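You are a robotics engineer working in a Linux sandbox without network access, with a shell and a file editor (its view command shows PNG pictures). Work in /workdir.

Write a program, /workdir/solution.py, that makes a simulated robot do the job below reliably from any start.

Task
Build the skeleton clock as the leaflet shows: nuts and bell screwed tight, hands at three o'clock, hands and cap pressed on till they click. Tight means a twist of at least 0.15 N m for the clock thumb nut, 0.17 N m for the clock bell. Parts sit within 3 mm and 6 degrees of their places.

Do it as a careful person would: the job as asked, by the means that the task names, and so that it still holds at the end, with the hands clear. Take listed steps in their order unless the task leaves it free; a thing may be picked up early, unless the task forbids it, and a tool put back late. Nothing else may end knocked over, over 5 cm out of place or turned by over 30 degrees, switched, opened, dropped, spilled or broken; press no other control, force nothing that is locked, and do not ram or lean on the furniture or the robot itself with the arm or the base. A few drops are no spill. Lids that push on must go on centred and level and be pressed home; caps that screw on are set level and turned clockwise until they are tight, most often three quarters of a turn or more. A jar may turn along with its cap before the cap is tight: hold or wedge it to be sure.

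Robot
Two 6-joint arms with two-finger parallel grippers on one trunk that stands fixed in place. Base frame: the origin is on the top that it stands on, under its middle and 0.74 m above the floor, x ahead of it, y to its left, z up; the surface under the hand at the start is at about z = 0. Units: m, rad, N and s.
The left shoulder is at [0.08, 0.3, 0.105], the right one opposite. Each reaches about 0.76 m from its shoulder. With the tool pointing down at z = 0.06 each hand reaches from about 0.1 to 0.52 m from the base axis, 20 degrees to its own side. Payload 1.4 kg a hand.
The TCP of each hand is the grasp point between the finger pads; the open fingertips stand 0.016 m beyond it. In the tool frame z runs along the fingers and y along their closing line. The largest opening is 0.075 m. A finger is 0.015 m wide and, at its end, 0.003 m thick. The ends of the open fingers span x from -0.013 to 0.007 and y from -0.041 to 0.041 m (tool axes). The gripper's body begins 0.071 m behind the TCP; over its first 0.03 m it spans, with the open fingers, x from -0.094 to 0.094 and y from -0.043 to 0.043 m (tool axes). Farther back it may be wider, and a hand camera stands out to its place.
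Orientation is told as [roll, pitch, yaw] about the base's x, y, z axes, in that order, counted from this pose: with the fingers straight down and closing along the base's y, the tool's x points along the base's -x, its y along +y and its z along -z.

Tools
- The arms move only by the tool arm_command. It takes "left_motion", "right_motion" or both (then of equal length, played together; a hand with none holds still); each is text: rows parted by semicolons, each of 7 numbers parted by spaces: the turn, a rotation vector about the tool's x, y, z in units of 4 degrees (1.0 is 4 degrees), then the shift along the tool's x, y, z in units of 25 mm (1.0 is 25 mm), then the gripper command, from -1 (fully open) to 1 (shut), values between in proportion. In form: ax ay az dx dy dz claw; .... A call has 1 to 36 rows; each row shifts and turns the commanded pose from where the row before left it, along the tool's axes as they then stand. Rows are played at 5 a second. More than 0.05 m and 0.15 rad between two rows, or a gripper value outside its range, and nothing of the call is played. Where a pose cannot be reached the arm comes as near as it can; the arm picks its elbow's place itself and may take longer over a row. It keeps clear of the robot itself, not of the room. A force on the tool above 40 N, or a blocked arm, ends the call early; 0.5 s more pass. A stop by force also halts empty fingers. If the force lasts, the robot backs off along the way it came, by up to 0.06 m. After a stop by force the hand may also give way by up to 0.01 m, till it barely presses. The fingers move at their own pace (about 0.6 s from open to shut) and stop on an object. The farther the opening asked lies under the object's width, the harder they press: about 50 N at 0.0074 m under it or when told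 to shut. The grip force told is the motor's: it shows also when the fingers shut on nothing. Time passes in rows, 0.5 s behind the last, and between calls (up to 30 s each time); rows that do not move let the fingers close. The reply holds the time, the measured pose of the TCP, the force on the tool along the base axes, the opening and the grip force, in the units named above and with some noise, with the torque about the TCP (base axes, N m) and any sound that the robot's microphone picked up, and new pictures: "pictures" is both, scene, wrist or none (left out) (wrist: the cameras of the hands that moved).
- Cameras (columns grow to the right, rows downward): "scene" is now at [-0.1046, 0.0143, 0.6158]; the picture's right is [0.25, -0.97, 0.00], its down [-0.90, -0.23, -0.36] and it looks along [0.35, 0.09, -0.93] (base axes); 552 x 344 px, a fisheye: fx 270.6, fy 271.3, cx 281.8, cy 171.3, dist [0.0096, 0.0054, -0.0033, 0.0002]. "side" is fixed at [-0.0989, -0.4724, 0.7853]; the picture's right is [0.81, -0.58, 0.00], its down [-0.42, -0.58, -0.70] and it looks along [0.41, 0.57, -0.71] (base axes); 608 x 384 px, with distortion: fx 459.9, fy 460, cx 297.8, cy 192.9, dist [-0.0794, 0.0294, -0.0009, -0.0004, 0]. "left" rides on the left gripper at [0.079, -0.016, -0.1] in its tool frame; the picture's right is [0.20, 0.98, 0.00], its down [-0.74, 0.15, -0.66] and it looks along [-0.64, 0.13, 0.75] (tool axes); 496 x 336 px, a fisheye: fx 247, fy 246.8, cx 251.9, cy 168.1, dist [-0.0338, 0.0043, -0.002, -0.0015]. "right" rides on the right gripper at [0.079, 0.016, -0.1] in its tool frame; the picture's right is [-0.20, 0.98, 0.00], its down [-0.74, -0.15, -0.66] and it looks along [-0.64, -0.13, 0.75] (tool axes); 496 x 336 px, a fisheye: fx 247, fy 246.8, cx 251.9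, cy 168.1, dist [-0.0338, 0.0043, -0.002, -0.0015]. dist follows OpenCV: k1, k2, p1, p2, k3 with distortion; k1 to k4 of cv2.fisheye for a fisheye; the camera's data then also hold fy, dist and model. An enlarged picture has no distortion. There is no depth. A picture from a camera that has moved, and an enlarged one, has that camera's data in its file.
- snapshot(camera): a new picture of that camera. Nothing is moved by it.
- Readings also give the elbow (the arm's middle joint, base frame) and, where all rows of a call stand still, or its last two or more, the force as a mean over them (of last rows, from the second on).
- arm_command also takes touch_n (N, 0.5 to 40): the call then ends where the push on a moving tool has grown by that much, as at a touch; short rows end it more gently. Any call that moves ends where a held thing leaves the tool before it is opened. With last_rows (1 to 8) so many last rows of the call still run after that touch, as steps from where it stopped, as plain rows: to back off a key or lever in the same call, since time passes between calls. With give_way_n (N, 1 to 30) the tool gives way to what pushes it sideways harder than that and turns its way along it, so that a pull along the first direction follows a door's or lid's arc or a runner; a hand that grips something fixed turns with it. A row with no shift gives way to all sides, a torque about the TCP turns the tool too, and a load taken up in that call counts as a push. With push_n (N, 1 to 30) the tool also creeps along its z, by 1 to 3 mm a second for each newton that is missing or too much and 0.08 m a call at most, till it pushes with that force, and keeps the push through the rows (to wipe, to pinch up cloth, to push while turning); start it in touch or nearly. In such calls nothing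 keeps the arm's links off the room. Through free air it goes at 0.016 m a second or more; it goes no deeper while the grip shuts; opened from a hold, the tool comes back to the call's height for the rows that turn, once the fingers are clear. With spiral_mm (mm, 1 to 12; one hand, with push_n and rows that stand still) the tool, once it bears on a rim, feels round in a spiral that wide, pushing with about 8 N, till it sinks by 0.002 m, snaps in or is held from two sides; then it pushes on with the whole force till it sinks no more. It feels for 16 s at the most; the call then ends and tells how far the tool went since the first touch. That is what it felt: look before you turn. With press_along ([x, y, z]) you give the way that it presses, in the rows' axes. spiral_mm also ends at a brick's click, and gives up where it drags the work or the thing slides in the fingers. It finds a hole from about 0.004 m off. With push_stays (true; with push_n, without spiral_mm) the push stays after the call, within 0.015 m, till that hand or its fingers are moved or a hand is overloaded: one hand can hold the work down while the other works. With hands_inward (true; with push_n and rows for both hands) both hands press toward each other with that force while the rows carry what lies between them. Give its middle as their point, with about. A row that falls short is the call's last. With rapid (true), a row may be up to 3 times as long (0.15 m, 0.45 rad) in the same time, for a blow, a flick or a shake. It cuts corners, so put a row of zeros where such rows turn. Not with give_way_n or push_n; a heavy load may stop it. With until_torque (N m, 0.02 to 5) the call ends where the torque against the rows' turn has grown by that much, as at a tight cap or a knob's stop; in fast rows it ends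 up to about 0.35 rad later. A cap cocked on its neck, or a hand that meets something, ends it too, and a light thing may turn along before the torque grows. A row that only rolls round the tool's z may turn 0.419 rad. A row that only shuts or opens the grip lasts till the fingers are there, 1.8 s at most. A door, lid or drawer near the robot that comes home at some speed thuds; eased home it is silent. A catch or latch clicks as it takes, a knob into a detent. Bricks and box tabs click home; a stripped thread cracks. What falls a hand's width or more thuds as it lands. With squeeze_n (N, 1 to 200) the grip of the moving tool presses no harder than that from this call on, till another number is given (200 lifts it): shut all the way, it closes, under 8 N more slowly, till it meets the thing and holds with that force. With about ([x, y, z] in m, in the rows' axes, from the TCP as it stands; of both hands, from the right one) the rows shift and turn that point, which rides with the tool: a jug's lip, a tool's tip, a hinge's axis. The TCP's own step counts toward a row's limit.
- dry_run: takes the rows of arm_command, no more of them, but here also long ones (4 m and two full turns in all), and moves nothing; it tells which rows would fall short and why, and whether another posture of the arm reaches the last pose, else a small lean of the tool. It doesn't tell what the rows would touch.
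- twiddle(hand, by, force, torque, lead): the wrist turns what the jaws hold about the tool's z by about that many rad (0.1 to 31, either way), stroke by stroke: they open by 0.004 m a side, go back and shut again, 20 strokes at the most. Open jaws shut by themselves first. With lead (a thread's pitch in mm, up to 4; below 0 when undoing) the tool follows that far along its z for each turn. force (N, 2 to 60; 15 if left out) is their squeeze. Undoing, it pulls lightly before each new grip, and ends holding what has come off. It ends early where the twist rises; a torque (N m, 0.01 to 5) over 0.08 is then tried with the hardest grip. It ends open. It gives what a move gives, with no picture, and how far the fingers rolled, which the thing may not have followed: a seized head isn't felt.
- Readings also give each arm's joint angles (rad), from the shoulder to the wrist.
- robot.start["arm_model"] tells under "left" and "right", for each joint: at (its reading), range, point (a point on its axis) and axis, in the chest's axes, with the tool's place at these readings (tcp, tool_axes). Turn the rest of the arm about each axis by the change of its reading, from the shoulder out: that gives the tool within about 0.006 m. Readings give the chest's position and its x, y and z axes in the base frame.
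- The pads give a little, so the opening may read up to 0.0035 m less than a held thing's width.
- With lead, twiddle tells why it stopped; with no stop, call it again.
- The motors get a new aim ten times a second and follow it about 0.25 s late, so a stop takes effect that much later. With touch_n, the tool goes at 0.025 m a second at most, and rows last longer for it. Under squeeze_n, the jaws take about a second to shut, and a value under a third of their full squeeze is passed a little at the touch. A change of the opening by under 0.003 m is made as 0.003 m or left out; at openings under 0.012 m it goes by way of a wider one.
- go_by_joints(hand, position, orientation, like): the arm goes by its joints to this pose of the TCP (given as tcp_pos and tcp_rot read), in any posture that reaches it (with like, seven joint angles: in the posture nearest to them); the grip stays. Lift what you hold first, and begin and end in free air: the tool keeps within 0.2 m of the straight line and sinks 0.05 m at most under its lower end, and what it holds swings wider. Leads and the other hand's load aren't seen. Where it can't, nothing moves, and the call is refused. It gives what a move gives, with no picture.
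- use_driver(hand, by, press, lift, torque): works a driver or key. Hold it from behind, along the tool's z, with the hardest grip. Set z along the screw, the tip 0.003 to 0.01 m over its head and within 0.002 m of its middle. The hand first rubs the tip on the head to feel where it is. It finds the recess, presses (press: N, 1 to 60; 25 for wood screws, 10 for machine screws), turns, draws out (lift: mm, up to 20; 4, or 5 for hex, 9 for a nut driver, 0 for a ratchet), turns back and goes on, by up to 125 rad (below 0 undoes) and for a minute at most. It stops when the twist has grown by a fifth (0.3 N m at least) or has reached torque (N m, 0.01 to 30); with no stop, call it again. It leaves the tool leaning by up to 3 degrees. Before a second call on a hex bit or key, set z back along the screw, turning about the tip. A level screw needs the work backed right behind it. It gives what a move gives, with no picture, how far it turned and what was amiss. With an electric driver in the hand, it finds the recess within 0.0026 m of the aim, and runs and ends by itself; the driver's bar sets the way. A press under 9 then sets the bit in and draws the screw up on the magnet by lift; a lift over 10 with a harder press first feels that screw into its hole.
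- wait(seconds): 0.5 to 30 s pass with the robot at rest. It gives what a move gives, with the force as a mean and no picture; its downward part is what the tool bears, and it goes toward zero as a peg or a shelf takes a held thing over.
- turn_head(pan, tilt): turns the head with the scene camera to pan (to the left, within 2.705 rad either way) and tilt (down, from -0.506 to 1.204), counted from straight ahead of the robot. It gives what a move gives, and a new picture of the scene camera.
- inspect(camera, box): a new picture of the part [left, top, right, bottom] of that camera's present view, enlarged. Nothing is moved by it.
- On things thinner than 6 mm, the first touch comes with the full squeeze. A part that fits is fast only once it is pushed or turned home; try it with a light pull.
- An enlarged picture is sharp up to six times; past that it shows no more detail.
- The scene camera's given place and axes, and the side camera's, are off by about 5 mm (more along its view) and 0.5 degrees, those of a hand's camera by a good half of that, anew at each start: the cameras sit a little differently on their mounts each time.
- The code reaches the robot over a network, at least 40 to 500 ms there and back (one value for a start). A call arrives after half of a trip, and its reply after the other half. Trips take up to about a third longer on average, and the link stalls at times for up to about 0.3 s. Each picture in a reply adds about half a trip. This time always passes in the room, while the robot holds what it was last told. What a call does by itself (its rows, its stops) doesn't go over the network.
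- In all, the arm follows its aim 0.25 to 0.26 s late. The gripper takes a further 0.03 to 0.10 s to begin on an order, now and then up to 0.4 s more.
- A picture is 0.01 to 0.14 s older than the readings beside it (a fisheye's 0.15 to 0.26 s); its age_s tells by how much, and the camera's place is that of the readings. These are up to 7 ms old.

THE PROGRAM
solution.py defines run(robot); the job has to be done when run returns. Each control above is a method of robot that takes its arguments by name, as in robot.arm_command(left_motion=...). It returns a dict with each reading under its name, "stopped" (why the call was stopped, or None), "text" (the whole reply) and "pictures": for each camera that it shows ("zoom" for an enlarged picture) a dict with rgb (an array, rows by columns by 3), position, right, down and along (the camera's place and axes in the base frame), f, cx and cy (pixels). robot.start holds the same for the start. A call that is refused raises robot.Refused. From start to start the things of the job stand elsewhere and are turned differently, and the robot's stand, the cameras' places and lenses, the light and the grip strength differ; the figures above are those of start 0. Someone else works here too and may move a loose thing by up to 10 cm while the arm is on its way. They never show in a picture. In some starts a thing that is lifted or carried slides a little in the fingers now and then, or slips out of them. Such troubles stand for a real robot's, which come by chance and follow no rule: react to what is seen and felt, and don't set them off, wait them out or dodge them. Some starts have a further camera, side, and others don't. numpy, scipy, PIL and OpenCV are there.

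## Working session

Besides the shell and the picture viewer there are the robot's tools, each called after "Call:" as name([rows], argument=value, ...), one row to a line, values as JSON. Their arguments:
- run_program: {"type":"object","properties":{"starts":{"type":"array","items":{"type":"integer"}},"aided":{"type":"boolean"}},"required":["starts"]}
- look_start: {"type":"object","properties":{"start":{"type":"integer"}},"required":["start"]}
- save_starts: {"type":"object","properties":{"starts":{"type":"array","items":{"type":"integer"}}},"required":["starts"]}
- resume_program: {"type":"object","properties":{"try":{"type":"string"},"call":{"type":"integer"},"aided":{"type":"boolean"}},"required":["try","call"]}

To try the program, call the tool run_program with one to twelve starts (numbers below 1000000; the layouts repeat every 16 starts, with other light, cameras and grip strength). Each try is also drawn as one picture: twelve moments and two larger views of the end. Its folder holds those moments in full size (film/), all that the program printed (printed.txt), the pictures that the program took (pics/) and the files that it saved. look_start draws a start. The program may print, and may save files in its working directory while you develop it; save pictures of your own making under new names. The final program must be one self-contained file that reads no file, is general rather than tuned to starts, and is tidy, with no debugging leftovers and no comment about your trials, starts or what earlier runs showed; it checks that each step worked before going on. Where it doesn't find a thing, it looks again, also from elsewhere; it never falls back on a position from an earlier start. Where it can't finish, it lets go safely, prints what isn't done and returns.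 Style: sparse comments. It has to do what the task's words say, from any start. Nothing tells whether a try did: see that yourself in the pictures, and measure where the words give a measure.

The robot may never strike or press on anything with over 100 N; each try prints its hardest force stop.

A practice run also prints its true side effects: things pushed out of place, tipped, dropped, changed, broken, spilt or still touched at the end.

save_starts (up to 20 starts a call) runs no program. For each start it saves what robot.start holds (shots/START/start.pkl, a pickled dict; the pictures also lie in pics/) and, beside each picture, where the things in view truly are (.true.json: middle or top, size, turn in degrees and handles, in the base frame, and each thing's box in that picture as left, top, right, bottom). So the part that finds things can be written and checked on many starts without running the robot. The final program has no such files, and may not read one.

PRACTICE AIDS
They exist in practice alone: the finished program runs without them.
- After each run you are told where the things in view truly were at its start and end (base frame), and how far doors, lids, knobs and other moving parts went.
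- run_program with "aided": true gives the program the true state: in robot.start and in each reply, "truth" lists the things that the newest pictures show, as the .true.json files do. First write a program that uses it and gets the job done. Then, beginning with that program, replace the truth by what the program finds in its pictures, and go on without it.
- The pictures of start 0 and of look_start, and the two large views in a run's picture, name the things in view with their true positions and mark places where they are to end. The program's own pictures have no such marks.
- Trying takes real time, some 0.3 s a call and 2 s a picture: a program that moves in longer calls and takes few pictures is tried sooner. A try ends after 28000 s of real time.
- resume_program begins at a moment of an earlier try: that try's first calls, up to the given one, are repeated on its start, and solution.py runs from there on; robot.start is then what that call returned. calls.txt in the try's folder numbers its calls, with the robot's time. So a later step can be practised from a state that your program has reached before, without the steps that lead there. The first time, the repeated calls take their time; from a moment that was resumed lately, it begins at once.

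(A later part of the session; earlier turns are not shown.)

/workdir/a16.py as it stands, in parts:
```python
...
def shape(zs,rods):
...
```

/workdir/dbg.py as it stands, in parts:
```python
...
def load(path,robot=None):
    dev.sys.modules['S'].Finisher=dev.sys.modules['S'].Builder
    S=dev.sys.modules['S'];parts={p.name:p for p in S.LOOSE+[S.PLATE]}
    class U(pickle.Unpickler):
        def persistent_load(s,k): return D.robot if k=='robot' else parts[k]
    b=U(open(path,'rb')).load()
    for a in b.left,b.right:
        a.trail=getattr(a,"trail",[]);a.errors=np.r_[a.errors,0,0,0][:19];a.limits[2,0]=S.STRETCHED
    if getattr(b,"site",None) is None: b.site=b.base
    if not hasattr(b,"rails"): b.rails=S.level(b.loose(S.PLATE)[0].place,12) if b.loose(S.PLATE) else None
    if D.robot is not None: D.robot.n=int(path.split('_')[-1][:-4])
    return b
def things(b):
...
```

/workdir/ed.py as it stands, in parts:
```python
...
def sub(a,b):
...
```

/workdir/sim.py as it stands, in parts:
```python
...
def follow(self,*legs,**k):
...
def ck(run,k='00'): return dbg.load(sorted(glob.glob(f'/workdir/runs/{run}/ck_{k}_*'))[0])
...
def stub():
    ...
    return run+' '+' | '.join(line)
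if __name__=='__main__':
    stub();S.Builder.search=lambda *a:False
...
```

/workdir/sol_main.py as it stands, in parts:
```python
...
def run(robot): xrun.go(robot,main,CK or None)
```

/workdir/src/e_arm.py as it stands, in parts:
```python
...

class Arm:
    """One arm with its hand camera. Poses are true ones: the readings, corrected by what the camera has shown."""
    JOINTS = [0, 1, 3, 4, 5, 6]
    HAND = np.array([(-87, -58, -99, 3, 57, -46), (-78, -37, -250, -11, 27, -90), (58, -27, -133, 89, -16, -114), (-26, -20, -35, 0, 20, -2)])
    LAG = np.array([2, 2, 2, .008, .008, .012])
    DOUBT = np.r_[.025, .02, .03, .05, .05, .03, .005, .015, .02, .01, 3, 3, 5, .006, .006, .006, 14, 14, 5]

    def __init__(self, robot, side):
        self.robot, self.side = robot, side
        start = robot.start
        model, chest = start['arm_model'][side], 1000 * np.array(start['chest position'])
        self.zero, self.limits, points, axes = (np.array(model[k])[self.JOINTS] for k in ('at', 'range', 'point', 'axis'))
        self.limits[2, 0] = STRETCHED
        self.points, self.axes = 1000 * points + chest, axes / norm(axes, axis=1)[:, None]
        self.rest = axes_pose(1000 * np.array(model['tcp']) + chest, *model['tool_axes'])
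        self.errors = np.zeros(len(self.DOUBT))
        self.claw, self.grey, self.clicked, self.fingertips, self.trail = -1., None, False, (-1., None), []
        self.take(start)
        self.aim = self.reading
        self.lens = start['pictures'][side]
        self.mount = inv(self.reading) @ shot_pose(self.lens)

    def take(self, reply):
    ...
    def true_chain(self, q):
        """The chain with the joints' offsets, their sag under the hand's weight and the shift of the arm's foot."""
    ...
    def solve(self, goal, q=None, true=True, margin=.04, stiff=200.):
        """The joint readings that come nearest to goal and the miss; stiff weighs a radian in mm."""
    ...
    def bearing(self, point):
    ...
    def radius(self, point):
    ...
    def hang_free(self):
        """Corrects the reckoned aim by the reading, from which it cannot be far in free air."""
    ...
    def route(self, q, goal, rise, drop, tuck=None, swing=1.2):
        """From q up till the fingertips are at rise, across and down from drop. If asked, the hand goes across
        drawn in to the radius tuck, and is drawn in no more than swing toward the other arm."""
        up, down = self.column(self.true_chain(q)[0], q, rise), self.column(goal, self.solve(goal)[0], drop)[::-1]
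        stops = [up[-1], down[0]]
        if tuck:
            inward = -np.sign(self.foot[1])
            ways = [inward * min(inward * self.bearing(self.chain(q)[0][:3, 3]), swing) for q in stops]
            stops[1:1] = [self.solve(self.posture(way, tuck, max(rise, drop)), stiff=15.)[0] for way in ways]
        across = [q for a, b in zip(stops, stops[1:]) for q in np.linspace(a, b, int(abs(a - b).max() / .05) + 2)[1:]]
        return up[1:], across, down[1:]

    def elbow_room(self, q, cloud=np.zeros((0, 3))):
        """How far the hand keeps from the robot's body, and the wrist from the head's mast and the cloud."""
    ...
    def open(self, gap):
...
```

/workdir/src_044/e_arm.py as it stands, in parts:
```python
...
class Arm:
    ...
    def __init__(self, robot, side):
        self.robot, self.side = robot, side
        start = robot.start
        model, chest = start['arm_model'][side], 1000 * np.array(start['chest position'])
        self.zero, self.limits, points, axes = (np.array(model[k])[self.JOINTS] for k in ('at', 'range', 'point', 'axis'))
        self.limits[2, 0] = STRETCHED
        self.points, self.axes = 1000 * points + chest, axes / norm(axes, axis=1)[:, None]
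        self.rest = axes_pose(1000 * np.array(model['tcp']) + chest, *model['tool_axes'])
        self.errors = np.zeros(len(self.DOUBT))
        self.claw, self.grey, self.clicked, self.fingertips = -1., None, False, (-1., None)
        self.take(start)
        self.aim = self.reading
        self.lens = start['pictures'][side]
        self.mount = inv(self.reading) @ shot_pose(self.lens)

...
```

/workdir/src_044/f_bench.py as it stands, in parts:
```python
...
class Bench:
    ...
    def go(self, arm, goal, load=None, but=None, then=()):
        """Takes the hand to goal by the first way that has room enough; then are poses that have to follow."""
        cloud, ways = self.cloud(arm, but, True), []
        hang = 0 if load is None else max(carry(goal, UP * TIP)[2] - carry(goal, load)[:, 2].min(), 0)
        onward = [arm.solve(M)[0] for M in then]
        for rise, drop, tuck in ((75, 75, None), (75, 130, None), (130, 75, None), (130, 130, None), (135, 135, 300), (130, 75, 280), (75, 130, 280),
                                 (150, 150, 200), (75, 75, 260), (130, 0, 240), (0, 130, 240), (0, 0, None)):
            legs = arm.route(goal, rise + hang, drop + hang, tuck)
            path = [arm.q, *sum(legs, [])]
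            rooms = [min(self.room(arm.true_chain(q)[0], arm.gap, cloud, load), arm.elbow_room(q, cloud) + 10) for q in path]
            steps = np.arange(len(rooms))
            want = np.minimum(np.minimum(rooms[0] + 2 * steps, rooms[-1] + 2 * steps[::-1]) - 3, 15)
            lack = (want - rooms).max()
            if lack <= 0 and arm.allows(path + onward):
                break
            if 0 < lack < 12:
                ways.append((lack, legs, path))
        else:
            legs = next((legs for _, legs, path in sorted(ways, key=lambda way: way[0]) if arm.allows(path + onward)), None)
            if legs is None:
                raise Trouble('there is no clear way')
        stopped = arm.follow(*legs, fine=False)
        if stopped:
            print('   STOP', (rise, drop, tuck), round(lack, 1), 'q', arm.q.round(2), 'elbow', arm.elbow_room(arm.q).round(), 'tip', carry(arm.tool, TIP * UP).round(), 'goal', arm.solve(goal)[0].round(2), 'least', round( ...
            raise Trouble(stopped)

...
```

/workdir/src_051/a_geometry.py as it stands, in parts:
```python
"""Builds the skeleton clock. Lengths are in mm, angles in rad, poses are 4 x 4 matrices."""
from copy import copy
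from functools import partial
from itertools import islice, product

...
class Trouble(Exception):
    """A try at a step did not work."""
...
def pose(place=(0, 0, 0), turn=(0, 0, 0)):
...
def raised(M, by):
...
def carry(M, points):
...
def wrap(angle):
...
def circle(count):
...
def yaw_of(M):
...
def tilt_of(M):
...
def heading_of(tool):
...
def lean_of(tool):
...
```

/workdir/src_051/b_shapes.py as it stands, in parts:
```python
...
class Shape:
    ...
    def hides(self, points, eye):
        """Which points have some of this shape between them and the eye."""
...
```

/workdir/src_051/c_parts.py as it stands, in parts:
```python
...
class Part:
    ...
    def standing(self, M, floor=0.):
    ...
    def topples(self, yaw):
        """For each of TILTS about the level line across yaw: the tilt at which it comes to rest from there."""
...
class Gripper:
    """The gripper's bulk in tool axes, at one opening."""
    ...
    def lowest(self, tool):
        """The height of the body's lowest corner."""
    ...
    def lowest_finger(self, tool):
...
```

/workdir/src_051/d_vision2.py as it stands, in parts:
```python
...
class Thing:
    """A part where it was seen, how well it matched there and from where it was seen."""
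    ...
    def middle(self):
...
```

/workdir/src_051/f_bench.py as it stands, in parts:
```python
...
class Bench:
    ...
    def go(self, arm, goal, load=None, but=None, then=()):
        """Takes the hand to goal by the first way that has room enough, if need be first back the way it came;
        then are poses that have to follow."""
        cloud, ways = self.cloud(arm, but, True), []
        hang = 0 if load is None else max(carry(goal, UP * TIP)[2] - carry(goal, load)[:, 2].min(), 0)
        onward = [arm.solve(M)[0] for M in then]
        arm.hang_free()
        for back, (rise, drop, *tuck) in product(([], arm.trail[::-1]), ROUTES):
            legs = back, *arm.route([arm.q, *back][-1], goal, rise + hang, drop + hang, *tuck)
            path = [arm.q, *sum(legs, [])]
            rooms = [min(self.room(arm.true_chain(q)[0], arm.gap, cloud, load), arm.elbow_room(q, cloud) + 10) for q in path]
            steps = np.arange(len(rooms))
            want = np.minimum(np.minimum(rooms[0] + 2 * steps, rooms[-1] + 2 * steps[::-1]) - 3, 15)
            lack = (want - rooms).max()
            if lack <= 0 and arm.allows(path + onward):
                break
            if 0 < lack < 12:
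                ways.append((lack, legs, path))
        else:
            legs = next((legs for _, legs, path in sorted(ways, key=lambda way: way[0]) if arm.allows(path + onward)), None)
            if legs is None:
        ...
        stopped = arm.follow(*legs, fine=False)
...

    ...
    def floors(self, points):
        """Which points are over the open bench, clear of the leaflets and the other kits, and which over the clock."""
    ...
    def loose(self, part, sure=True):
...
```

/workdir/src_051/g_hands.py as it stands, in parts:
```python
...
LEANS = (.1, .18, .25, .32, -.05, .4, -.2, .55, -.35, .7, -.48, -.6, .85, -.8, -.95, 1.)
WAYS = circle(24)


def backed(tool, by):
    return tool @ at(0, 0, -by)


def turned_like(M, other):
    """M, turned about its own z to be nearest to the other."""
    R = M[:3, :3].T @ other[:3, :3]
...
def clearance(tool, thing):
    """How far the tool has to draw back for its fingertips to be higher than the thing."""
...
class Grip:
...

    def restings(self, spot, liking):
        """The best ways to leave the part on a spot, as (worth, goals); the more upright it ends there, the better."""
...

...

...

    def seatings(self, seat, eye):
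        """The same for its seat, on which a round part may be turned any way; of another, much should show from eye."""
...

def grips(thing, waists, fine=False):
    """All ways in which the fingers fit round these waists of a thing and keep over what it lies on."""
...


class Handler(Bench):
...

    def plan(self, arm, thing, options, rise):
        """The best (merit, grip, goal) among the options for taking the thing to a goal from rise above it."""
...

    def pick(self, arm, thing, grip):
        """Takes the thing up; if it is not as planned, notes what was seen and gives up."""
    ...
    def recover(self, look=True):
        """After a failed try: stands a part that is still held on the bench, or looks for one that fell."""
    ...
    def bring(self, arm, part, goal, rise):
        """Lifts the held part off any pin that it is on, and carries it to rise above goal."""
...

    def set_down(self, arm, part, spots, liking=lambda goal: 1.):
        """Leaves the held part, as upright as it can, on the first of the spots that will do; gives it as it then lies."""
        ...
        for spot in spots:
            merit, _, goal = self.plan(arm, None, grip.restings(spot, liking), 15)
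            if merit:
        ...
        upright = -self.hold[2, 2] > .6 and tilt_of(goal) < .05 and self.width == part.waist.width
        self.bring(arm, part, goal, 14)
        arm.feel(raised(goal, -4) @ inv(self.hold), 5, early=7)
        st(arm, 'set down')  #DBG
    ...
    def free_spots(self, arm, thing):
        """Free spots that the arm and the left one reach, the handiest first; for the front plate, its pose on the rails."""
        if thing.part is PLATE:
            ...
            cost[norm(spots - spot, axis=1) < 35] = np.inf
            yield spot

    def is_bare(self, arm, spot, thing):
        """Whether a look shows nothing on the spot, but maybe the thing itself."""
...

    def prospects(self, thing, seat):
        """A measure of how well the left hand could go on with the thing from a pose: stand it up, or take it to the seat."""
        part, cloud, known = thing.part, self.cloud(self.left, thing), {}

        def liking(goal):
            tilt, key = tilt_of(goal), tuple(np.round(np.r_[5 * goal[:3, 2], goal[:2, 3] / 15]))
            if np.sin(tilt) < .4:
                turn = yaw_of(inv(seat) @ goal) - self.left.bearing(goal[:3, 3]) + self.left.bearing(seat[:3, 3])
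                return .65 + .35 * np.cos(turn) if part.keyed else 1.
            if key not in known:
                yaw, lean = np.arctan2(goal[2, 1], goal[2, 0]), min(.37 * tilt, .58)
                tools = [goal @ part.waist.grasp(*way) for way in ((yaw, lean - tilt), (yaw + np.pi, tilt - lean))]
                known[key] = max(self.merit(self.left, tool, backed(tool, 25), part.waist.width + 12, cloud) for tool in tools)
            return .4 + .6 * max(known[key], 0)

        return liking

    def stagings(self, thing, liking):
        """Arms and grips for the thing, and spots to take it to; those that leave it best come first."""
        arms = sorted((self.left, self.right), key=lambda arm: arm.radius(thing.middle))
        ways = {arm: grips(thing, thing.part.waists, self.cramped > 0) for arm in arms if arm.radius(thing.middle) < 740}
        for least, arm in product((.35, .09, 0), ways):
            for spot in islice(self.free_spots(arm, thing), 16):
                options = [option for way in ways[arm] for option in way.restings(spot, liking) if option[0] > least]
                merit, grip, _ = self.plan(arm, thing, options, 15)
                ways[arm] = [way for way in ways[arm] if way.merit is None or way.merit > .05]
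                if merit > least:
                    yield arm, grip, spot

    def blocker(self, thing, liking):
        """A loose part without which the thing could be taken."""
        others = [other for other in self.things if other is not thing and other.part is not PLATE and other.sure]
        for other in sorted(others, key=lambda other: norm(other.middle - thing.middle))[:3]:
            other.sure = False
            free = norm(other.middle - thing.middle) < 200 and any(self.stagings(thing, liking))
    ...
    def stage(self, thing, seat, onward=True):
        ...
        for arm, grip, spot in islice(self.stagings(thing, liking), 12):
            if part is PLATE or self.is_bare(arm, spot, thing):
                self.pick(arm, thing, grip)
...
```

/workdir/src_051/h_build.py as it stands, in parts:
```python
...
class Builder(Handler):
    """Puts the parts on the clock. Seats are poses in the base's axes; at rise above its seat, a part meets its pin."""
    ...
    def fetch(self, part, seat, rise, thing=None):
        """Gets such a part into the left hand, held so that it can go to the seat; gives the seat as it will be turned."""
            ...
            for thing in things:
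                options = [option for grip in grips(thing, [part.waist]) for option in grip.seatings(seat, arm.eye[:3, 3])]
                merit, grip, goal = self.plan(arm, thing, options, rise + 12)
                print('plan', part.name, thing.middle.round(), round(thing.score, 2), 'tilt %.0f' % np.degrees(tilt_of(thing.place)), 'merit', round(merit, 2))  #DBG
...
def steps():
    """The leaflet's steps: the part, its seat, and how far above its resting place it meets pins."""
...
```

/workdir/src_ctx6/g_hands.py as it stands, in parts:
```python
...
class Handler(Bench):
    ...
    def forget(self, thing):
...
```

```bash
cd /workdir; cat src/d_vision2.py; sed -n 1,60p src/b_shapes.py | head -5; cat a10.py; cat op.py
```

```text
def fit_widely(picture, shape, place, span, turn=.06):
    """The best fit of a big, nearly level thing within span of place."""
    stances = [at(0, 0, place[2, 3] + up, yaw_of(place) + by) for by in np.arange(-turn, turn + .01, .06) for up in (-10, 0, 10)]
    starts = [place] + [M for _, M in best_places(picture, shape, stances, grid(place[:2, 3], span, 3), 3, 3)]
    loose = 15, 15, 15, .08, .08, .08
    return Fit(shape, best_of(Fit(shape, M, [picture], loose, 5) for M in starts).pose, [picture], loose, 1)


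def plate_in(picture, middle):
    """The front plate's likeliest pose round middle, on the bench or on the clock, if anything looks like it."""
    stances = [at(0, 0, z, yaw) for z, yaw in product((8, 30, 55, 80), circle(60))]
    places = best_places(picture, PLATE.shape, stances, grid(middle, 105, 7), 7, 5, 15)
    tilts = [pose(turn=(x, y, 0)) for x, y in product((0, .17, -.17), repeat=2)]
    fits = [Fit(PLATE.shape, M @ tilt, [picture], (15, 15, 15, .12, .12, .08), 6) for (_, M), tilt in product(places, tilts)]
    fits = [fit for fit in fits if fit.score > .3 and fit.count > 300]
    return best_of(fits).pose if fits else None


def twelve_ahead(picture, M):
    """The dial's pose, turned so that x points at the red numeral, or where that does not show, at the nearest hour."""
    hub = [(Shape().rod(12, 8.2, 18), M)]

    def tints(patch, ways):
        points = np.vstack([carry(M @ at(0, 0, 8.1, way), patch) for way in ways])
        return picture.colours(points).reshape(len(ways), -1, 3), picture.visible(points, hub).reshape(len(ways), -1)

    ways = circle(360)
    colours, seen = tints([(r, 0, 0) for r in (40.3, 41, 41.7)], ways)
    light = colours.mean((1, 2))
    dark = np.clip(1 - light / (median_filter(light, 15, mode='wrap') + 1), 0, 1) * seen.all(1)
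    hours = np.angle(dark ** 2 @ np.exp(12j * ways)) / 12 + circle(12)
    colours, seen = tints(grid((32, 0), (4.5, 5.5), .5), hours)
    r, g, b = np.moveaxis(colours / (np.percentile(colours, 75, axis=1, keepdims=True) + 1), -1, 0)
    red = ((r - g - abs(g - b) > .08) & seen).mean(1)
    return M @ at(0, 0, 0, hours[red.argmax() if red.max() > 2 * np.sort(red)[-2] + .03 else 0])


def rating(picture, part, fit):
    """How surely a fit shows the part: by its edges, its colour and its teeth."""
    colour = np.median(picture.colours(carry(fit.pose, part.patch)), 0) / picture.grey
    score = fit.score + .5 * min(fit.weakest - fit.score + .15, 0) - .25 * (not coloured(part.colour, colour))
    if part is CAP and tilt_of(fit.pose) > 2.1:
        return 0.
    if part.teeth:
        radius, height, count = part.teeth
        a = circle(4 * count)
        ring = picture.colours(carry(fit.pose, np.c_[radius * np.cos(a), radius * np.sin(a), height - 1 + 0 * a]))
        half, whole = (norm(ring - np.roll(ring, k, 0), axis=1).mean() for k in (2, 4))
        score += .3 * np.clip(1 - whole / (half + .01), -.5, .5)
    return score


class Thing:
    """A part where it was seen, how well it matched there and from where it was seen."""

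    def __init__(self, part, place, score=1., length=1e3, eye=None):
        self.part, self.place, self.score, self.weight = part, place, score, (score - .4) * length
        self.eye, self.sure = self.middle + 200 * UP if eye is None else eye, eye is None

    @property
    def middle(self):
        return carry(self.place, UP * self.part.height / 2)

    @property
    def heights(self):
        return carry(self.place, self.part.skin)[:, 2]

    @property
    def at_mast(self):
        """The round foot of the head's mast looks much like a part."""
        return norm(self.middle[:2]) < 35

    def resembles(self, other):
        return self.part is other.part and norm(self.middle - other.middle) < 20

    def is_within(self, other):
        x, y, z = carry(inv(other.place), self.middle)
        return np.hypot(x, y) < 9 and -1 < z < other.part.height + 1

    def explains(self, other):
        """Whether the other is just a piece of this one."""
        if norm(self.middle - other.middle) > 160 or self.part is PLATE and other.part.colour != 'brass':
            return False
        points = carry(self.place, self.part.points) - other.eye
        rays = [point - other.eye for point in (other.middle, carry(other.place, UP * other.part.height))]
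        return any(norm(np.cross(points, ray), axis=1).min() < 5 * norm(ray) for ray in rays)


def disc(middle, radius, step):
    spots = grid(middle, radius, step)
    return spots[norm(spots[:, :2] - middle[:2], axis=1) <= radius]


def sightings(picture, part, spots, step, tipped):
    """What looks like the part, upright or tipped, on these spots of one floor."""
    middles = spots + UP * part.height / 2
    spots = spots[picture.inside(middles) & picture.shows(part.colour, middles, part.height / 2 + 6)]
    if not len(spots):
        return []
    found, doubt = [], part.doubt(4, 6, .15 if tipped or part is DIAL else .04)
    shape = part.core if tipped else part.rough
    for match, M in best_places(picture, shape, part.stances(tipped), spots, step, 24 if tipped else 4, 14, part):
        if match < .12:
            break
        if part is DIAL:
            M = twelve_ahead(picture, Fit(shape, M, [picture], doubt, 2.5).pose)
        elif part.keyed and tipped:
            M = Fit(shape, M, [picture], doubt, 2.5).pose
            turned = [way @ at(0, 0, 0, yaw) for way, yaw in product((M, part.flipped(M)), circle(2 * part.turns))]
            M = max(turned, key=lambda M: picture.scan(part.shape, M, np.zeros((1, 3)), step)[0])
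        fit = Fit(part.shape, M, [picture], doubt, 1 if part is DIAL else 2 + .5 * tipped)
        low = carry(fit.pose, part.skin)[:, 2].min() - spots[0, 2]
        score = rating(picture, part, fit) - .02 * max(-5 - low, low - 15, 0) - .1 * (tipped and part in (NUT, CAP))
        if score > .45 and fit.count > .6 * len(part.shape.outline(carry(inv(fit.pose), picture.camera[:3, 3]))):
            found.append(Thing(part, fit.pose, score, fit.count * part.shape.step, picture.camera[:3, 3]))
    return sorted(found, key=lambda thing: -thing.weight)


def agreed(part, guesses, pictures):
    """The thing that all the pictures bear out best, of those guessed and the same turned over."""
    things = []
    for guess, flip in product(guesses, (False, True)):
        place, ray = part.flipped(guess.place) if flip else guess.place, guess.middle - guess.eye
        shifts = np.outer(np.arange(-12, 13, 2), ray / norm(ray))
        place = at(*shifts[sum(picture.scan(part.rough, place, shifts, 2) for picture in pictures).argmax()]) @ place
        views = [picture.registered(part.rough, place) for picture in pictures]
        place = Fit(part.shape, place, views, part.doubt(4, 4, .12), 2.5).pose
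        fits = [Fit(part.shape, place, [view], part.doubt(1, 1, .025), 1) for view in views]
        scores = np.array([rating(view, part, fit) for view, fit in zip(views, fits)])
        counts = np.array([fit.count for fit in fits])
        things.append(((scores - .35) @ counts, Thing(part, place, np.sort(scores[counts >= counts.max() / 2])[-2:].mean())))
    return max(things, key=lambda pair: pair[0])[1]


def sift(things):
    """The sightings that nothing better explains, best first."""
    kept = []
    for thing in sorted(things, key=lambda thing: -thing.weight):
        if not any(other.explains(thing) for other in kept):
            kept.append(thing)
    return kept


# ---------------------------------------------------------------- shapes

class Shape:
    """A thing's edges (point, tangent, is it a printed line), its turned walls and its solid bulk."""

import op,numpy as np,dev,mont,time
S=op.S;run='048_start84';b=op.ck(run,'04');part=S.ANCHOR
true=b.base[:3,3]+(117,20,10);ims=[]
for n in 403,407,409:
    p=op.pic(b,b.left,run,n,22)
    spots=S.disc(b.base[:3,3]+(95,0,0),90,2.5)+25*S.UP
    ss=S.sightings(p,part,spots,2.5,True)
    for s in ss[:3]: print(n,round(s.score,2),'low',s.heights.min().round(),np.degrees(S.tilt_of(s.place)).round(),(s.middle-b.base[:3,3]).round())
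    c=p.pixels(S.carry(S.inv(p.camera),true)).astype(int)
    ims.append(dev.draw(p,[(part.shape,s.place) for s in ss[:1]],4,.6)[4*c[1]-220:4*c[1]+220,4*c[0]-220:4*c[0]+220])
mont.mont(ims,'v/a.png',3,440)
"""offline pictures from a run's pics folder: op.pic(b,arm,run,n,gap)"""
import json,cv2,numpy as np,dev,dbg,glob
S=dev.load();S.st=S.dbg=lambda *a,**k:None
def ck(run,k='00'): return dbg.load(sorted(glob.glob(f'/workdir/runs/{run}/ck_{k}_*'))[0])
def pic(b,arm,run,n,gap=30):
    f=f'/workdir/runs/{run}/pics/{n:03d}_zoom';shot=json.load(open(f+'.json'));shot['rgb']=cv2.imread(f+'.png')[...,::-1].copy()
    R=S.shot_pose(shot)@S.inv(arm.mount);arm.q=arm.solve(R,true=False,margin=-1.)[0];arm.note(R);tool=arm.tool
    p=S.Picture(shot,tool@arm.eye,[(S.Gripper(gap),tool),*b.screens]);p.grey=arm.grey;return p
```

```bash
cd /workdir; ls runs/051_start104/ck_*; grep -n -E "STOP|no go|Trying|Stopped|EVENT|pick |put " runs/051_start104/out.txt | tail -75 | cut -c1-230 | awk '{k=$0; sub(/^[0-9]+:/,"",k); if (k!=p) print; p=k}' | tail -45
```

```text
runs/051_start104/ck_00_298.pkl
runs/051_start104/ck_01_330.pkl
runs/051_start104/ck_02_368.pkl
runs/051_start104/ck_03_447.pkl
runs/051_start104/ck_04_483.pkl
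runs/051_start104/ck_05_1100.pkl
runs/051_start104/ck_06_1135.pkl
runs/051_start104/ck_07_1176.pkl
runs/051_start104/ck_08_1209.pkl
runs/051_start104/ck_09_1635.pkl
732:Trying again: the right arm does not get out of the way.
734:pick left front plate [400. -46.  14.] tilt 0 waist 0 lean 0.25 merit 0.51
735:   no go: there is no clear way
738:Trying again: the right arm does not get out of the way.
740:pick left front plate [400. -46.  14.] tilt 0 waist 0 lean 0.25 merit 0.51
741:   no go: there is no clear way
744:Trying again: the right arm does not get out of the way.
746:pick left front plate [400. -46.  14.] tilt 0 waist 0 lean 0.25 merit 0.51
747:   no go: there is no clear way
750:Trying again: the right arm does not get out of the way.
752:pick left front plate [400. -46.  14.] tilt 0 waist 0 lean 0.25 merit 0.51
753:   no go: there is no clear way
756:Trying again: the right arm does not get out of the way.
758:pick left front plate [400. -46.  14.] tilt 0 waist 0 lean 0.25 merit 0.51
759:   no go: there is no clear way
762:Trying again: the right arm does not get out of the way.
764:pick left front plate [400. -46.  14.] tilt 0 waist 0 lean 0.25 merit 0.51
765:   no go: there is no clear way
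768:Trying again: the right arm does not get out of the way.
770:pick left front plate [400. -46.  14.] tilt 0 waist 0 lean 0.25 merit 0.51
771:   no go: there is no clear way
774:Trying again: the right arm does not get out of the way.
776:pick left front plate [400. -46.  14.] tilt 0 waist 0 lean 0.25 merit 0.51
777:   no go: there is no clear way
780:Trying again: the right arm does not get out of the way.
782:pick left front plate [400. -46.  14.] tilt 0 waist 0 lean 0.25 merit 0.51
783:   no go: there is no clear way
786:Trying again: the right arm does not get out of the way.
788:pick left front plate [400. -46.  14.] tilt 0 waist 0 lean 0.25 merit 0.51
789:   no go: there is no clear way
792:Trying again: the right arm does not get out of the way.
794:pick left front plate [400. -46.  14.] tilt 0 waist 0 lean 0.25 merit 0.51
795:   no go: there is no clear way
798:Trying again: the right arm does not get out of the way.
800:pick left front plate [400. -46.  14.] tilt 0 waist 0 lean 0.25 merit 0.51
801:   no go: there is no clear way
804:Trying again: the right arm does not get out of the way.
806:pick left front plate [400. -46.  14.] tilt 0 waist 0 lean 0.25 merit 0.51
807:   no go: there is no clear way
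810:Trying again: the right arm does not get out of the way.
812:pick left front plate [400. -46.  14.] tilt 0 waist 0 lean 0.25 merit 0.51
813:   no go: there is no clear way
816:Trying again: the right arm does not get out of the way.
817:Stopped the front plate does not get into its place
818:   no go: there is no clear way
```

```bash
cd /workdir; awk '/checkpoint 08/{f=1} f' runs/051_start104/out.txt | grep -E "STOP|no go|Trying|Stopped|EVENT|pick |put |plan|Search" | cut -c1-260 | awk '{if ($0!=p) print; p=$0}' | head -30; echo ----; awk '/checkpoint 04/{f=1} /checkpoint 05/{f=0} f' runs/051_start104/out.txt | grep -E "STOP|no go|Trying|Stopped|EVENT|pick |put |plan|Search" | cut -c1-150 | head -60
```

```text
plan pillar [179. 389.   8.] 0.84 tilt 90 merit 0.0
pick left pillar [179. 389.   8.] tilt 90 waist 0 lean -0.05 merit 0.97
put [145.  13.   9.] tilt 90 lean -0.04 merit 0.12
   EVENT INJECTED drop at row 12 of 25 [225. 129. 126.] None
Trying again: injected drop.
plan pillar [233. 256.  14.] 0.76 tilt 105 merit 0.0
pick left pillar [233. 256.  14.] tilt 105 waist 0 lean 0.17 merit 0.89
put [209. 519.   9.] tilt 90 lean 0.46 merit 0.13
plan pillar [190. 525.   8.] 0.73 tilt 90 merit 0.0
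pick left pillar [190. 525.   8.] tilt 90 waist 0 lean -0.60 merit 0.94
put [145.  37.   1.] tilt 6 lean 0.86 merit 0.78
plan pillar [146.  34.  25.] 0.82 tilt 0 merit 0.81
pick left pillar [146.  34.  25.] tilt 0 waist 0 lean 0.18 merit 0.97
   EVENT 1353 None stopped in row 8 (left hand): the held thing left the tool; the commanded pose i [188.  74. 146.]
Trying again: stopped in row 8 (left hand): the held thing left the tool; the commanded pose is now the measured one.
plan pillar [133.  57.   9.] 0.84 tilt 90 merit 0.0
pick right pillar [133.  57.   9.] tilt 90 waist 0 lean 0.40 merit 0.67
   STOP 0 (135, 135, [300]) -3.0 q [1.55 0.1  1.92 1.08 1.94 1.67] elbow -6.0 tip [100.  23.  58.] goal [-0.04 -1.5   2.69  1.5   0.89  0.26] least -46 [[0.061, -0.2541, 0.3678]]
Trying again: a pose is out of reach.
plan pillar [133.  57.   9.] 0.84 tilt 90 merit 0.0
pick left pillar [133.  57.   9.] tilt 90 waist 0 lean -0.05 merit 0.78
   no go: there is no clear way
Trying again: the right arm does not get out of the way.
plan pillar [133.  57.   9.] 0.84 tilt 90 merit 0.0
pick left pillar [133.  57.   9.] tilt 90 waist 0 lean -0.05 merit 0.78
   no go: there is no clear way
Trying again: the right arm does not get out of the way.
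plan pillar [133.  57.   9.] 0.84 tilt 90 merit 0.0
pick left pillar [133.  57.   9.] tilt 90 waist 0 lean -0.05 merit 0.78
   no go: there is no clear way
----
plan anchor [187. 199.  20.] 0.69 tilt 0 merit 0.85
pick left anchor [187. 199.  20.] tilt 0 waist 0 lean 0.18 merit 0.97
Trying again: the anchor is not where it was.
plan anchor [184. 122.   7.] 0.72 tilt 90 merit 0.0
Trying again: there is no way to take the anchor.
plan anchor [183. 122.   7.] 0.71 tilt 90 merit 0.0
pick left anchor [183. 122.   7.] tilt 90 waist 1 lean 0.45 merit 0.20
put [140.  55.   7.] tilt 90 lean 0.45 merit 0.06
plan anchor [147.  33.   7.] 0.7 tilt 90 merit 0.0
pick left anchor [147.  33.   7.] tilt 90 waist 1 lean 0.55 merit 1.00
put [140.  55.   7.] tilt 90 lean 0.55 merit 0.06
plan anchor [147.  32.   7.] 0.71 tilt 90 merit 0.0
pick left anchor [147.  32.   7.] tilt 90 waist 1 lean 0.55 merit 1.00
put [140.  55.  11.] tilt 96 lean 0.46 merit 0.05
plan anchor [147.  30.   8.] 0.69 tilt 90 merit 0.0
pick left anchor [147.  30.   8.] tilt 90 waist 1 lean 0.55 merit 0.99
put [140.  55.  11.] tilt 96 lean 0.46 merit 0.05
plan anchor [147.  30.   7.] 0.71 tilt 89 merit 0.0
pick left anchor [147.  30.   7.] tilt 89 waist 1 lean 0.55 merit 0.98
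put [140.  55.  11.] tilt 96 lean 0.44 merit 0.05
   EVENT INJECTED drop at row 5 of 12 [144.  46.  52.] None
Trying again: injected drop.
plan anchor [217.  37.   8.] 0.69 tilt 90 merit 0.0
pick left anchor [217.  37.   8.] tilt 90 waist 0 lean -0.20 merit 0.36
put [128.  25.   7.] tilt 73 lean 0.08 merit 0.09
plan anchor [139.  32.   6.] 0.7 tilt 91 merit 0.0
Trying again: there is no way to take the anchor.
plan anchor [140.  34.   8.] 0.72 tilt 90 merit 0.0
pick left anchor [140.  34.   8.] tilt 90 waist 1 lean 0.25 merit 0.16
put [145.  14.   8.] tilt 90 lean 0.25 merit 0.13
plan anchor [144.  36.   7.] 0.73 tilt 91 merit 0.0
pick left anchor [144.  36.   7.] tilt 91 waist 1 lean 0.10 merit 0.85
put [145.  14.   8.] tilt 90 lean 0.09 merit 0.12
plan anchor [145.  36.   8.] 0.73 tilt 90 merit 0.0
pick left anchor [145.  36.   8.] tilt 90 waist 1 lean 0.10 merit 0.91
put [145.  14.   8.] tilt 90 lean 0.10 merit 0.12
plan anchor [146.  35.   7.] 0.75 tilt 90 merit 0.0
pick left anchor [146.  35.   7.] tilt 90 waist 1 lean 0.10 merit 0.92
put [145.  14.   7.] tilt 90 lean 0.09 merit 0.13
plan anchor [146.  36.   7.] 0.74 tilt 91 merit 0.0
pick left anchor [146.  36.   7.] tilt 91 waist 1 lean 0.10 merit 0.95
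put [145.  14.   8.] tilt 90 lean 0.09 merit 0.12
Trying again: the anchor does not come within reach.
plan anchor [145.  36.   5.] 0.72 tilt 90 merit 0.0
pick left anchor [145.  36.   5.] tilt 90 waist 1 lean 0.10 merit 0.90
put [145.  14.   7.] tilt 90 lean 0.10 merit 0.13
plan anchor [144.  35.   6.] 0.65 tilt 90 merit 0.0
pick left anchor [144.  35.   6.] tilt 90 waist 1 lean 0.10 merit 0.87
put [145.  14.   7.] tilt 90 lean 0.09 merit 0.13
plan anchor [145.  37.   7.] 0.73 tilt 91 merit 0.0
pick left anchor [145.  37.   7.] tilt 91 waist 1 lean 0.10 merit 0.92
put [145.  14.   8.] tilt 90 lean 0.08 merit 0.12
   EVENT 976 None stopped in row 5 (left hand): the held thing left the tool; the commanded pose i [140.  13.  94.]
Trying again: stopped in row 5 (left hand): the held thing left the tool; the commanded pose is now the measured one.
plan anchor [153.  56.  22.] 0.72 tilt 135 merit 0.0
pick right anchor [153.  56.  22.] tilt 135 waist 1 lean 0.70 merit 1.00
put [162.  25.   8.] tilt 73 lean -0.39 merit 0.13
plan anchor [143.  33.  17.] 0.77 tilt 66 merit 0.0
pick left anchor [143.  33.  17.] tilt 66 waist 0 lean 0.68 merit 0.64
put [147.  34.   1.] tilt 6 lean -0.35 merit 0.63
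```

```bash
cd /workdir; cat > /tmp/p.py <<'E'
from ed import sub
sub("from copy import copy\nfrom functools import partial\n","from collections import namedtuple\nfrom copy import copy\n")
# ---- arm
sub("""class Arm:
    \"\"\"One arm""",'''def between(a, b):
    """Joint readings on the way from a to b."""
    return list(np.linspace(a, b, int(abs(a - b).max() / .05) + 2)[1:])


class Arm:
    """One arm''')
sub("self.claw, self.grey, self.clicked, self.fingertips, self.trail = -1., None, False, (-1., None), []\n        self.take(start)\n        self.aim = self.reading\n",
    "self.claw, self.grey, self.clicked, self.fingertips = -1., None, False, (-1., None)\n        self.take(start)\n        self.aim, self.trail = self.reading, [self.q]\n")
sub("""        across = [q for a, b in zip(stops, stops[1:]) for q in np.linspace(a, b, int(abs(a - b).max() / .05) + 2)[1:]]
        return up[1:], across, down[1:]
""",'''        return up[1:], sum(map(between, stops, stops[1:]), []), down[1:]

    def ways_out(self, room):
        """Ways to begin a move: at once, by going back along the last one, or by edging toward more room."""
        yield []
        last = np.argmin([norm(q - self.q) for q in self.trail])
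        yield between(self.q, self.trail[last]) + self.trail[:last][::-1]
        path = [self.q]
        while len(path) < 15 and room(path[-1]) < 25:
            path.append(max(np.clip(path[-1] + .04 * np.vstack([np.eye(6), -np.eye(6)]), *self.limits.T), key=room))
        if len(path) > 1:
            yield path[1:]
''')
sub('''        """Takes the hand to goal by the first way that has room enough, if need be first back the way it came;
        then are poses that have to follow."""
        cloud, ways = self.cloud(arm, but, True), []
        hang = 0 if load is None else max(carry(goal, UP * TIP)[2] - carry(goal, load)[:, 2].min(), 0)
        onward = [arm.solve(M)[0] for M in then]
        arm.hang_free()
        for back, (rise, drop, *tuck) in product(([], arm.trail[::-1]), ROUTES):
            legs = back, *arm.route([arm.q, *back][-1], goal, rise + hang, drop + hang, *tuck)
            path = [arm.q, *sum(legs, [])]
            rooms = [min(self.room(arm.true_chain(q)[0], arm.gap, cloud, load), arm.elbow_room(q, cloud) + 10) for q in path]
''','''        """Takes the hand to goal by the first way that has room enough; then are poses that have to follow."""
        cloud, ways = self.cloud(arm, but, True), []
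        hang = 0 if load is None else max(carry(goal, UP * TIP)[2] - carry(goal, load)[:, 2].min(), 0)
        onward = [arm.solve(M)[0] for M in then]
        if arm.solve(goal)[1] > 25:
            raise Trouble('a pose is out of reach')

        def room(q):
            return min(self.room(arm.true_chain(q)[0], arm.gap, cloud, load), arm.elbow_room(q, cloud) + 10)

        arm.hang_free()
        for out, (rise, drop, *tuck) in ((out, route) for out in arm.ways_out(room) for route in ROUTES):
            legs = out, *arm.route([arm.q, *out][-1], goal, rise + hang, drop + hang, *tuck)
            path = [arm.q, *sum(legs, [])]
            rooms = list(map(room, path))
''')
# ---- grips
s=open('src/g_hands.py').read()
a=s.index('    def restings(self, spot, liking):');b=s.index('def grips(thing')
s=s[:a]+'''    def restings(self):
        """The best options for leaving the part on the bench; the more upright it comes to rest, the better."""
        part, yaw, hand = self.part, heading_of(self.grasp), Gripper(self.waist.width + 8)
        if part is PLATE:
            return [Option(self.worth, self, [0])]
        x, _, z = (at(0, 0, 0, -yaw) @ self.grasp)[:3, 2]
        rests, leans, options = part.topples(yaw), wrap(np.arctan2(x, -z) - TILTS), []
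        worths = self.worth * np.exp(-1.2 * abs(rests) - .8 * abs(wrap(TILTS - rests))) * (1 - .2 * abs(leans - .1))
        for i in np.flatnonzero((abs(leans) < 1) & (rests == np.roll(rests, 1)) & (rests == np.roll(rests, -1))):
            M, rest = (part.standing(pose(turn=(0, tilt, 0)) @ at(0, 0, -part.height / 2, -yaw)) for tilt in (TILTS[i], rests[i]))
            drop = max(1 - hand.lowest_finger(M @ self.grasp), 6 - hand.lowest(M @ self.grasp), 0)
            options.append(Option(worths[i] * np.exp(-drop / 8), self, WAYS, raised(M, drop), rest))
        return best_first(options)[:6]

    def seating(self, eye):
        """The option of taking it to its seat, where a round part may be turned any way; of another, much should show from eye."""
        part, worth = self.part, self.worth * (1 - (lean_of(self.grasp) / .66) ** 2)
        if not part.keyed:
            return Option(worth, self, WAYS - heading_of(self.grasp))
        rim = part.shape.edges[norm(part.shape.edges[:, :2], axis=1) > .4 * part.radius, :3]
        hidden = Gripper(self.waist.width).hides(carry(inv(self.grasp), rim), eye) | part.shape.hides(rim, carry(self.grasp, eye))
        return Option(worth * (1 - .7 * hidden.mean() ** 2), self, [0])


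'''+s[b:]
s=s.replace('''WAYS = circle(24)

''','''WAYS = circle(24)
# A way to leave a part at a target, turned any of the ways: its pose there as it is let go, and once it has come to rest.
Option = namedtuple('Option', 'worth grip ways release rest', defaults=(np.eye(4), np.eye(4)))


def best_first(options):
    return sorted(options, key=lambda option: -option.worth)

''',1)
a=s.index('    def plan(self, arm');b=s.index('    def pick(self')
s=s[:a]+'''    def grasp_merit(self, arm, thing, grip, cloud):
        tool = thing.place @ grip.grasp
        return self.merit(arm, tool, backed(tool, clearance(tool, thing) + 12), grip.waist.width + 12, cloud)

    def plan(self, arm, thing, options, target, rise, liking=lambda rest: 1., least=0.):
        """The best (merit, grip, goal) among the options for taking the thing to the target from rise above it."""
        cloud, known, best = self.cloud(arm, thing), {}, (least, None, None)
        for worth, grip, ways, release, rest in best_first(options):
            if best[0] > (.85 if best[1] else 1) * worth:
                break
            if grip.merit is None:
                grip.merit = self.grasp_merit(arm, thing, grip, cloud)
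            for way in ways if grip.merit > .05 and worth * grip.merit > best[0] else ():
                turned = target @ at(0, 0, 0, way)
                tool = turned @ release @ grip.grasp
                key = grip.waist, *np.round(tool[:3] * (12, 12, 12, .25)).ravel()
                if key not in known:
                    known[key] = self.merit(arm, tool, raised(tool, rise), grip.waist.width + 7, cloud)
                merit = worth * (min(grip.merit, known[key]) + .1 * (grip.merit + known[key])) / 1.2
                if known[key] > .05 and merit > best[0] and merit * liking(turned @ rest) > best[0]:
                    best = merit * liking(turned @ rest), grip, turned @ release
        return best

'''+s[b:]
s=s.replace('''    def set_down(self, arm, part, spots, liking=lambda goal: 1.):''','''    def set_down(self, arm, part, spots, liking=lambda rest: 1.):''')
s=s.replace('''self.plan(arm, None, grip.restings(spot, liking), 15)''','''self.plan(arm, None, grip.restings(), spot, 15, liking)''')
s=s.replace('''        self.bring(arm, part, goal, 14)
''','''        self.barred += (goal @ grip.grasp,) * (tilt_of(goal) > .4)
        self.bring(arm, part, goal, 14)
''')
s=s.replace('''"""Free spots that the arm and the left one reach, the handiest first; for the front plate, its pose on the rails."""''','''"""Poses on free spots that the arm and the left one reach, the handiest first; for the front plate, on the rails."""''')
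s=s.replace('''            yield spot

    def is_bare''','''            yield at(*spot)

    def is_bare''')
a=s.index('    def prospects(self');b=s.index('    def blocker(')
s=s[:a]+'''    def prospects(self, thing, seat):
        """A measure of how well the left hand could go on with the thing from a pose of rest: right it, or take it to the seat."""
        part, arm, cloud, rightings, known = thing.part, self.left, self.cloud(self.left, thing), {}, {}

        def liking(rest):
            if tilt_of(rest) < .4:
                turn = yaw_of(inv(seat) @ rest) - arm.bearing(rest[:3, 3]) + arm.bearing(seat[:3, 3])
                return .65 + .35 * np.cos(turn) if part.keyed else 1.
            lying = Thing(part, rest if part.keyed else rest @ at(0, 0, 0, np.arctan2(rest[2, 1], rest[2, 0] + 1e-6)))
            stance, hope = tuple(np.round(4 * lying.place[2, :3])), min(6 * np.exp(-1.2 * tilt_of(rest)), 1)
            key = *stance, *np.round(np.r_[5 * rest[:3, 2], rest[:2, 3] / 15])
            if stance not in rightings:
                rightings[stance] = best_first(option for grip in grips(lying, part.waists) for option in grip.restings()[:1])
            if key not in known:
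                known[key] = .15 * hope
                for worth, grip, *_ in rightings[stance]:
                    if .8 * worth > known[key]:
                        known[key] = max(known[key], worth * self.grasp_merit(arm, lying, grip, cloud))
            return min(known[key] / hope, 1)

        return liking

    def stagings(self, thing, liking):
        """Arms and grips for the thing, and spots to take it to; those that leave it best come first."""
        arms = sorted((self.left, self.right), key=lambda arm: arm.radius(thing.middle))
        options = {arm: [option for grip in grips(thing, thing.part.waists, self.cramped > 0) for option in grip.restings()]
                   for arm in arms if arm.radius(thing.middle) < 740}
        for least, arm in product((.35, .14, .05, .02, .005, 0), options):
            for spot in islice(self.free_spots(arm, thing), 16):
                _, grip, _ = self.plan(arm, thing, options[arm], spot, 15, liking, least)
                if grip:
                    yield arm, grip, spot

'''+s[b:]
s=s.replace("self.is_bare(arm, spot, thing)","self.is_bare(arm, spot[:3, 3], thing)")
open('src/g_hands.py','w').write(s)
sub('''                options = [option for grip in grips(thing, [part.waist]) for option in grip.seatings(seat, arm.eye[:3, 3])]
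                merit, grip, goal = self.plan(arm, thing, options, rise + 12)''','''                options = [grip.seating(arm.eye[:3, 3]) for grip in grips(thing, [part.waist])]
                merit, grip, goal = self.plan(arm, thing, options, seat, rise + 12)''')
E
python /tmp/p.py; grep -n "partial" src/*.py; sed -i 's/a.trail=getattr(a,"trail",\[\]);/a.trail=getattr(a,"trail",None) or [a.q];/' dbg.py
cat > rg.py <<'E'
"""offline regrasp test: random tipped poses, stub robot with toppling. python rg.py seed0 seed1 [part] [-v]"""
import sim,numpy as np,sys,time,io,contextlib,glob
S=sim.S;sim.stub();S.Builder.search=lambda *a:False
def topple(part,M):
    pts=part.skin-part.balance;mid=S.carry(M,part.balance);R=M[:3,:3]
    h=lambda R:-(pts@R[2]).min()
    for step in .03,.01:
        for _ in range(200):
            c=[S.pose(turn=(step*np.cos(a),step*np.sin(a),0))[:3,:3]@R for a in S.circle(16)];best=min(c,key=h)
            if h(best)>h(R)-.004: break
            R=best
    N=np.eye(4);N[:3,:3]=R;N[:3,3]=mid-R@part.balance
    return part.standing(N)
def examine(self,thing,arm=None):
    if thing.part is not S.PLATE: thing.place=topple(thing.part,thing.place)
    return thing
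S.Builder.examine=examine
S.Builder.seek=lambda self,part,middle:self.things.append(S.Thing(part,S.at(*(middle-self.last.middle)[:2])@self.last.place))
nudge=S.Builder.nudge
def ng(self,thing): self.last=thing;nudge(self,thing)
S.Builder.nudge=ng
RUNS=sorted({p.split('/')[-2] for p in glob.glob('/workdir/runs/04[2-9]*/ck_00_*')+glob.glob('/workdir/runs/05*/ck_00_*')})
def test(seed,only=None,verbose=False):
    rng=np.random.default_rng(seed);run=RUNS[rng.integers(len(RUNS))];b=sim.ck(run);steps=S.steps()
    idx=[i for i,s in enumerate(steps) if s[0] is not S.PLATE and (not only or s[0] is getattr(S,only))];i=idx[rng.integers(len(idx))];part,seat,rise=steps[i][:3]
    for p,M,*_ in steps[:i]:
        if b.loose(p): b.forget(b.loose(p)[0])
        b.clock.add(p.shape,M,edges=True);b.fixed.append(S.Thing(p,b.base@M))
    home=b.loose(part)[0].middle if b.loose(part) else b.base[:3,3]
    b.things=[t for t in b.things if t.part is not part]
    tree=S.cKDTree(b.cloud(b.left)[:,:2])
    for _ in range(500):
        xy=(home+(b.base[:3,3]-home)*rng.random()**2)[:2]+rng.normal(0,60,2)
        M=topple(part,S.at(*xy)@S.pose(turn=rng.normal(0,1.3,3))@S.at(0,0,-part.height/2));t=S.Thing(part,M)
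        if S.tilt_of(M)>.4 and b.floors(t.middle[None])[0][0] and tree.query(S.carry(M,part.skin)[:,:2])[0].min()>3 and S.norm(xy-b.right.foot)>90 and S.norm(xy-b.left.foot)>90 and S.norm(xy)>70: break
    else: return f'{seed} {part.name} never tipped'
    b.things.append(t);head='%d %s %s (%d,%d) tilt %d:'%(seed,run[4:],part.name,*t.middle[:2],np.degrees(S.tilt_of(M)))
    out=io.StringIO();t0=time.time();ok=False;b.barred=()
    with contextlib.redirect_stdout(sys.stdout if verbose else out):
        for _ in range(5):
            try: b.recover(False);b.fetch(part,seat,rise);ok=True;break
            except (S.Trouble,S.Lost) as e: print('Trying',e)
            if time.time()-t0>240: break
    w=[]
    for l in out.getvalue().split('\n'):
        p=l.replace('[',' ').replace(']',' ').split()
        if l.startswith('pick'): w.append('%s%s/w%s/%s'%(p[1][0].upper(),p[p.index('tilt')+1],p[p.index('waist')+1],p[p.index('lean')+1]))
        elif l.startswith('put'): w.append('>%s@%s%s(%s)'%(p[p.index('tilt')+1],p[1],p[2],p[-1]))
        elif l.startswith('Trying'): w.append('!'+l[7:25])
        elif l.startswith('nudge'): w.append('nudge')
    return head+(' OK' if ok else ' FAIL')+' n=%d %.0fs '%(sum(x[0] in 'LR' for x in w),time.time()-t0)+' '.join(w[:14]).replace('0.','.')
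def job(a): return test(*a)
if __name__=='__main__':
    only=sys.argv[3] if len(sys.argv)>3 and sys.argv[3].isupper() else None
    if '-v' in sys.argv: print(test(int(sys.argv[1]),only,True));sys.exit()
    from multiprocessing import Pool
    for l in Pool(2).imap_unordered(job,[(s,only) for s in range(int(sys.argv[1]),int(sys.argv[2]))]): print(l,flush=True)
E
export OMP_NUM_THREADS=1 OPENBLAS_NUM_THREADS=1; timeout 500 python rg.py 0 24 2>&1 | cut -c1-260
```

```text
multiprocessing.pool.RemoteTraceback: 
"""
Traceback (most recent call last):
  File "/workdir/rg.py", line 52, in job
    def job(a): return test(*a)
                       ~~~~^^^^
  File "/workdir/rg.py", line 41, in test
    try: b.recover(False);b.fetch(part,seat,rise);ok=True;break
                          ~~~~~~~^^^^^^^^^^^^^^^^
  File "S", line 2084, in fetch
  File "S", line 1842, in stage
  File "S", line 1718, in set_down
TypeError: can't multiply sequence by non-int of type 'numpy.bool'
"""

The above exception was the direct cause of the following exception:

Traceback (most recent call last):
  File "/workdir/rg.py", line 57, in <module>
    for l in Pool(2).imap_unordered(job,[(s,only) for s in range(int(sys.argv[1]),int(sys.argv[2]))]): print(l,flush=True)
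             ~~~~~~~~~~~~~~~~~~~~~~^^^^^^^^^^^^^^^^^^^^^^^^^^^^^^^^^^^^^^^^^^^^^^^^^^^^^^^^^^^^^^^^^^
TypeError: can't multiply sequence by non-int of type 'numpy.bool'
```

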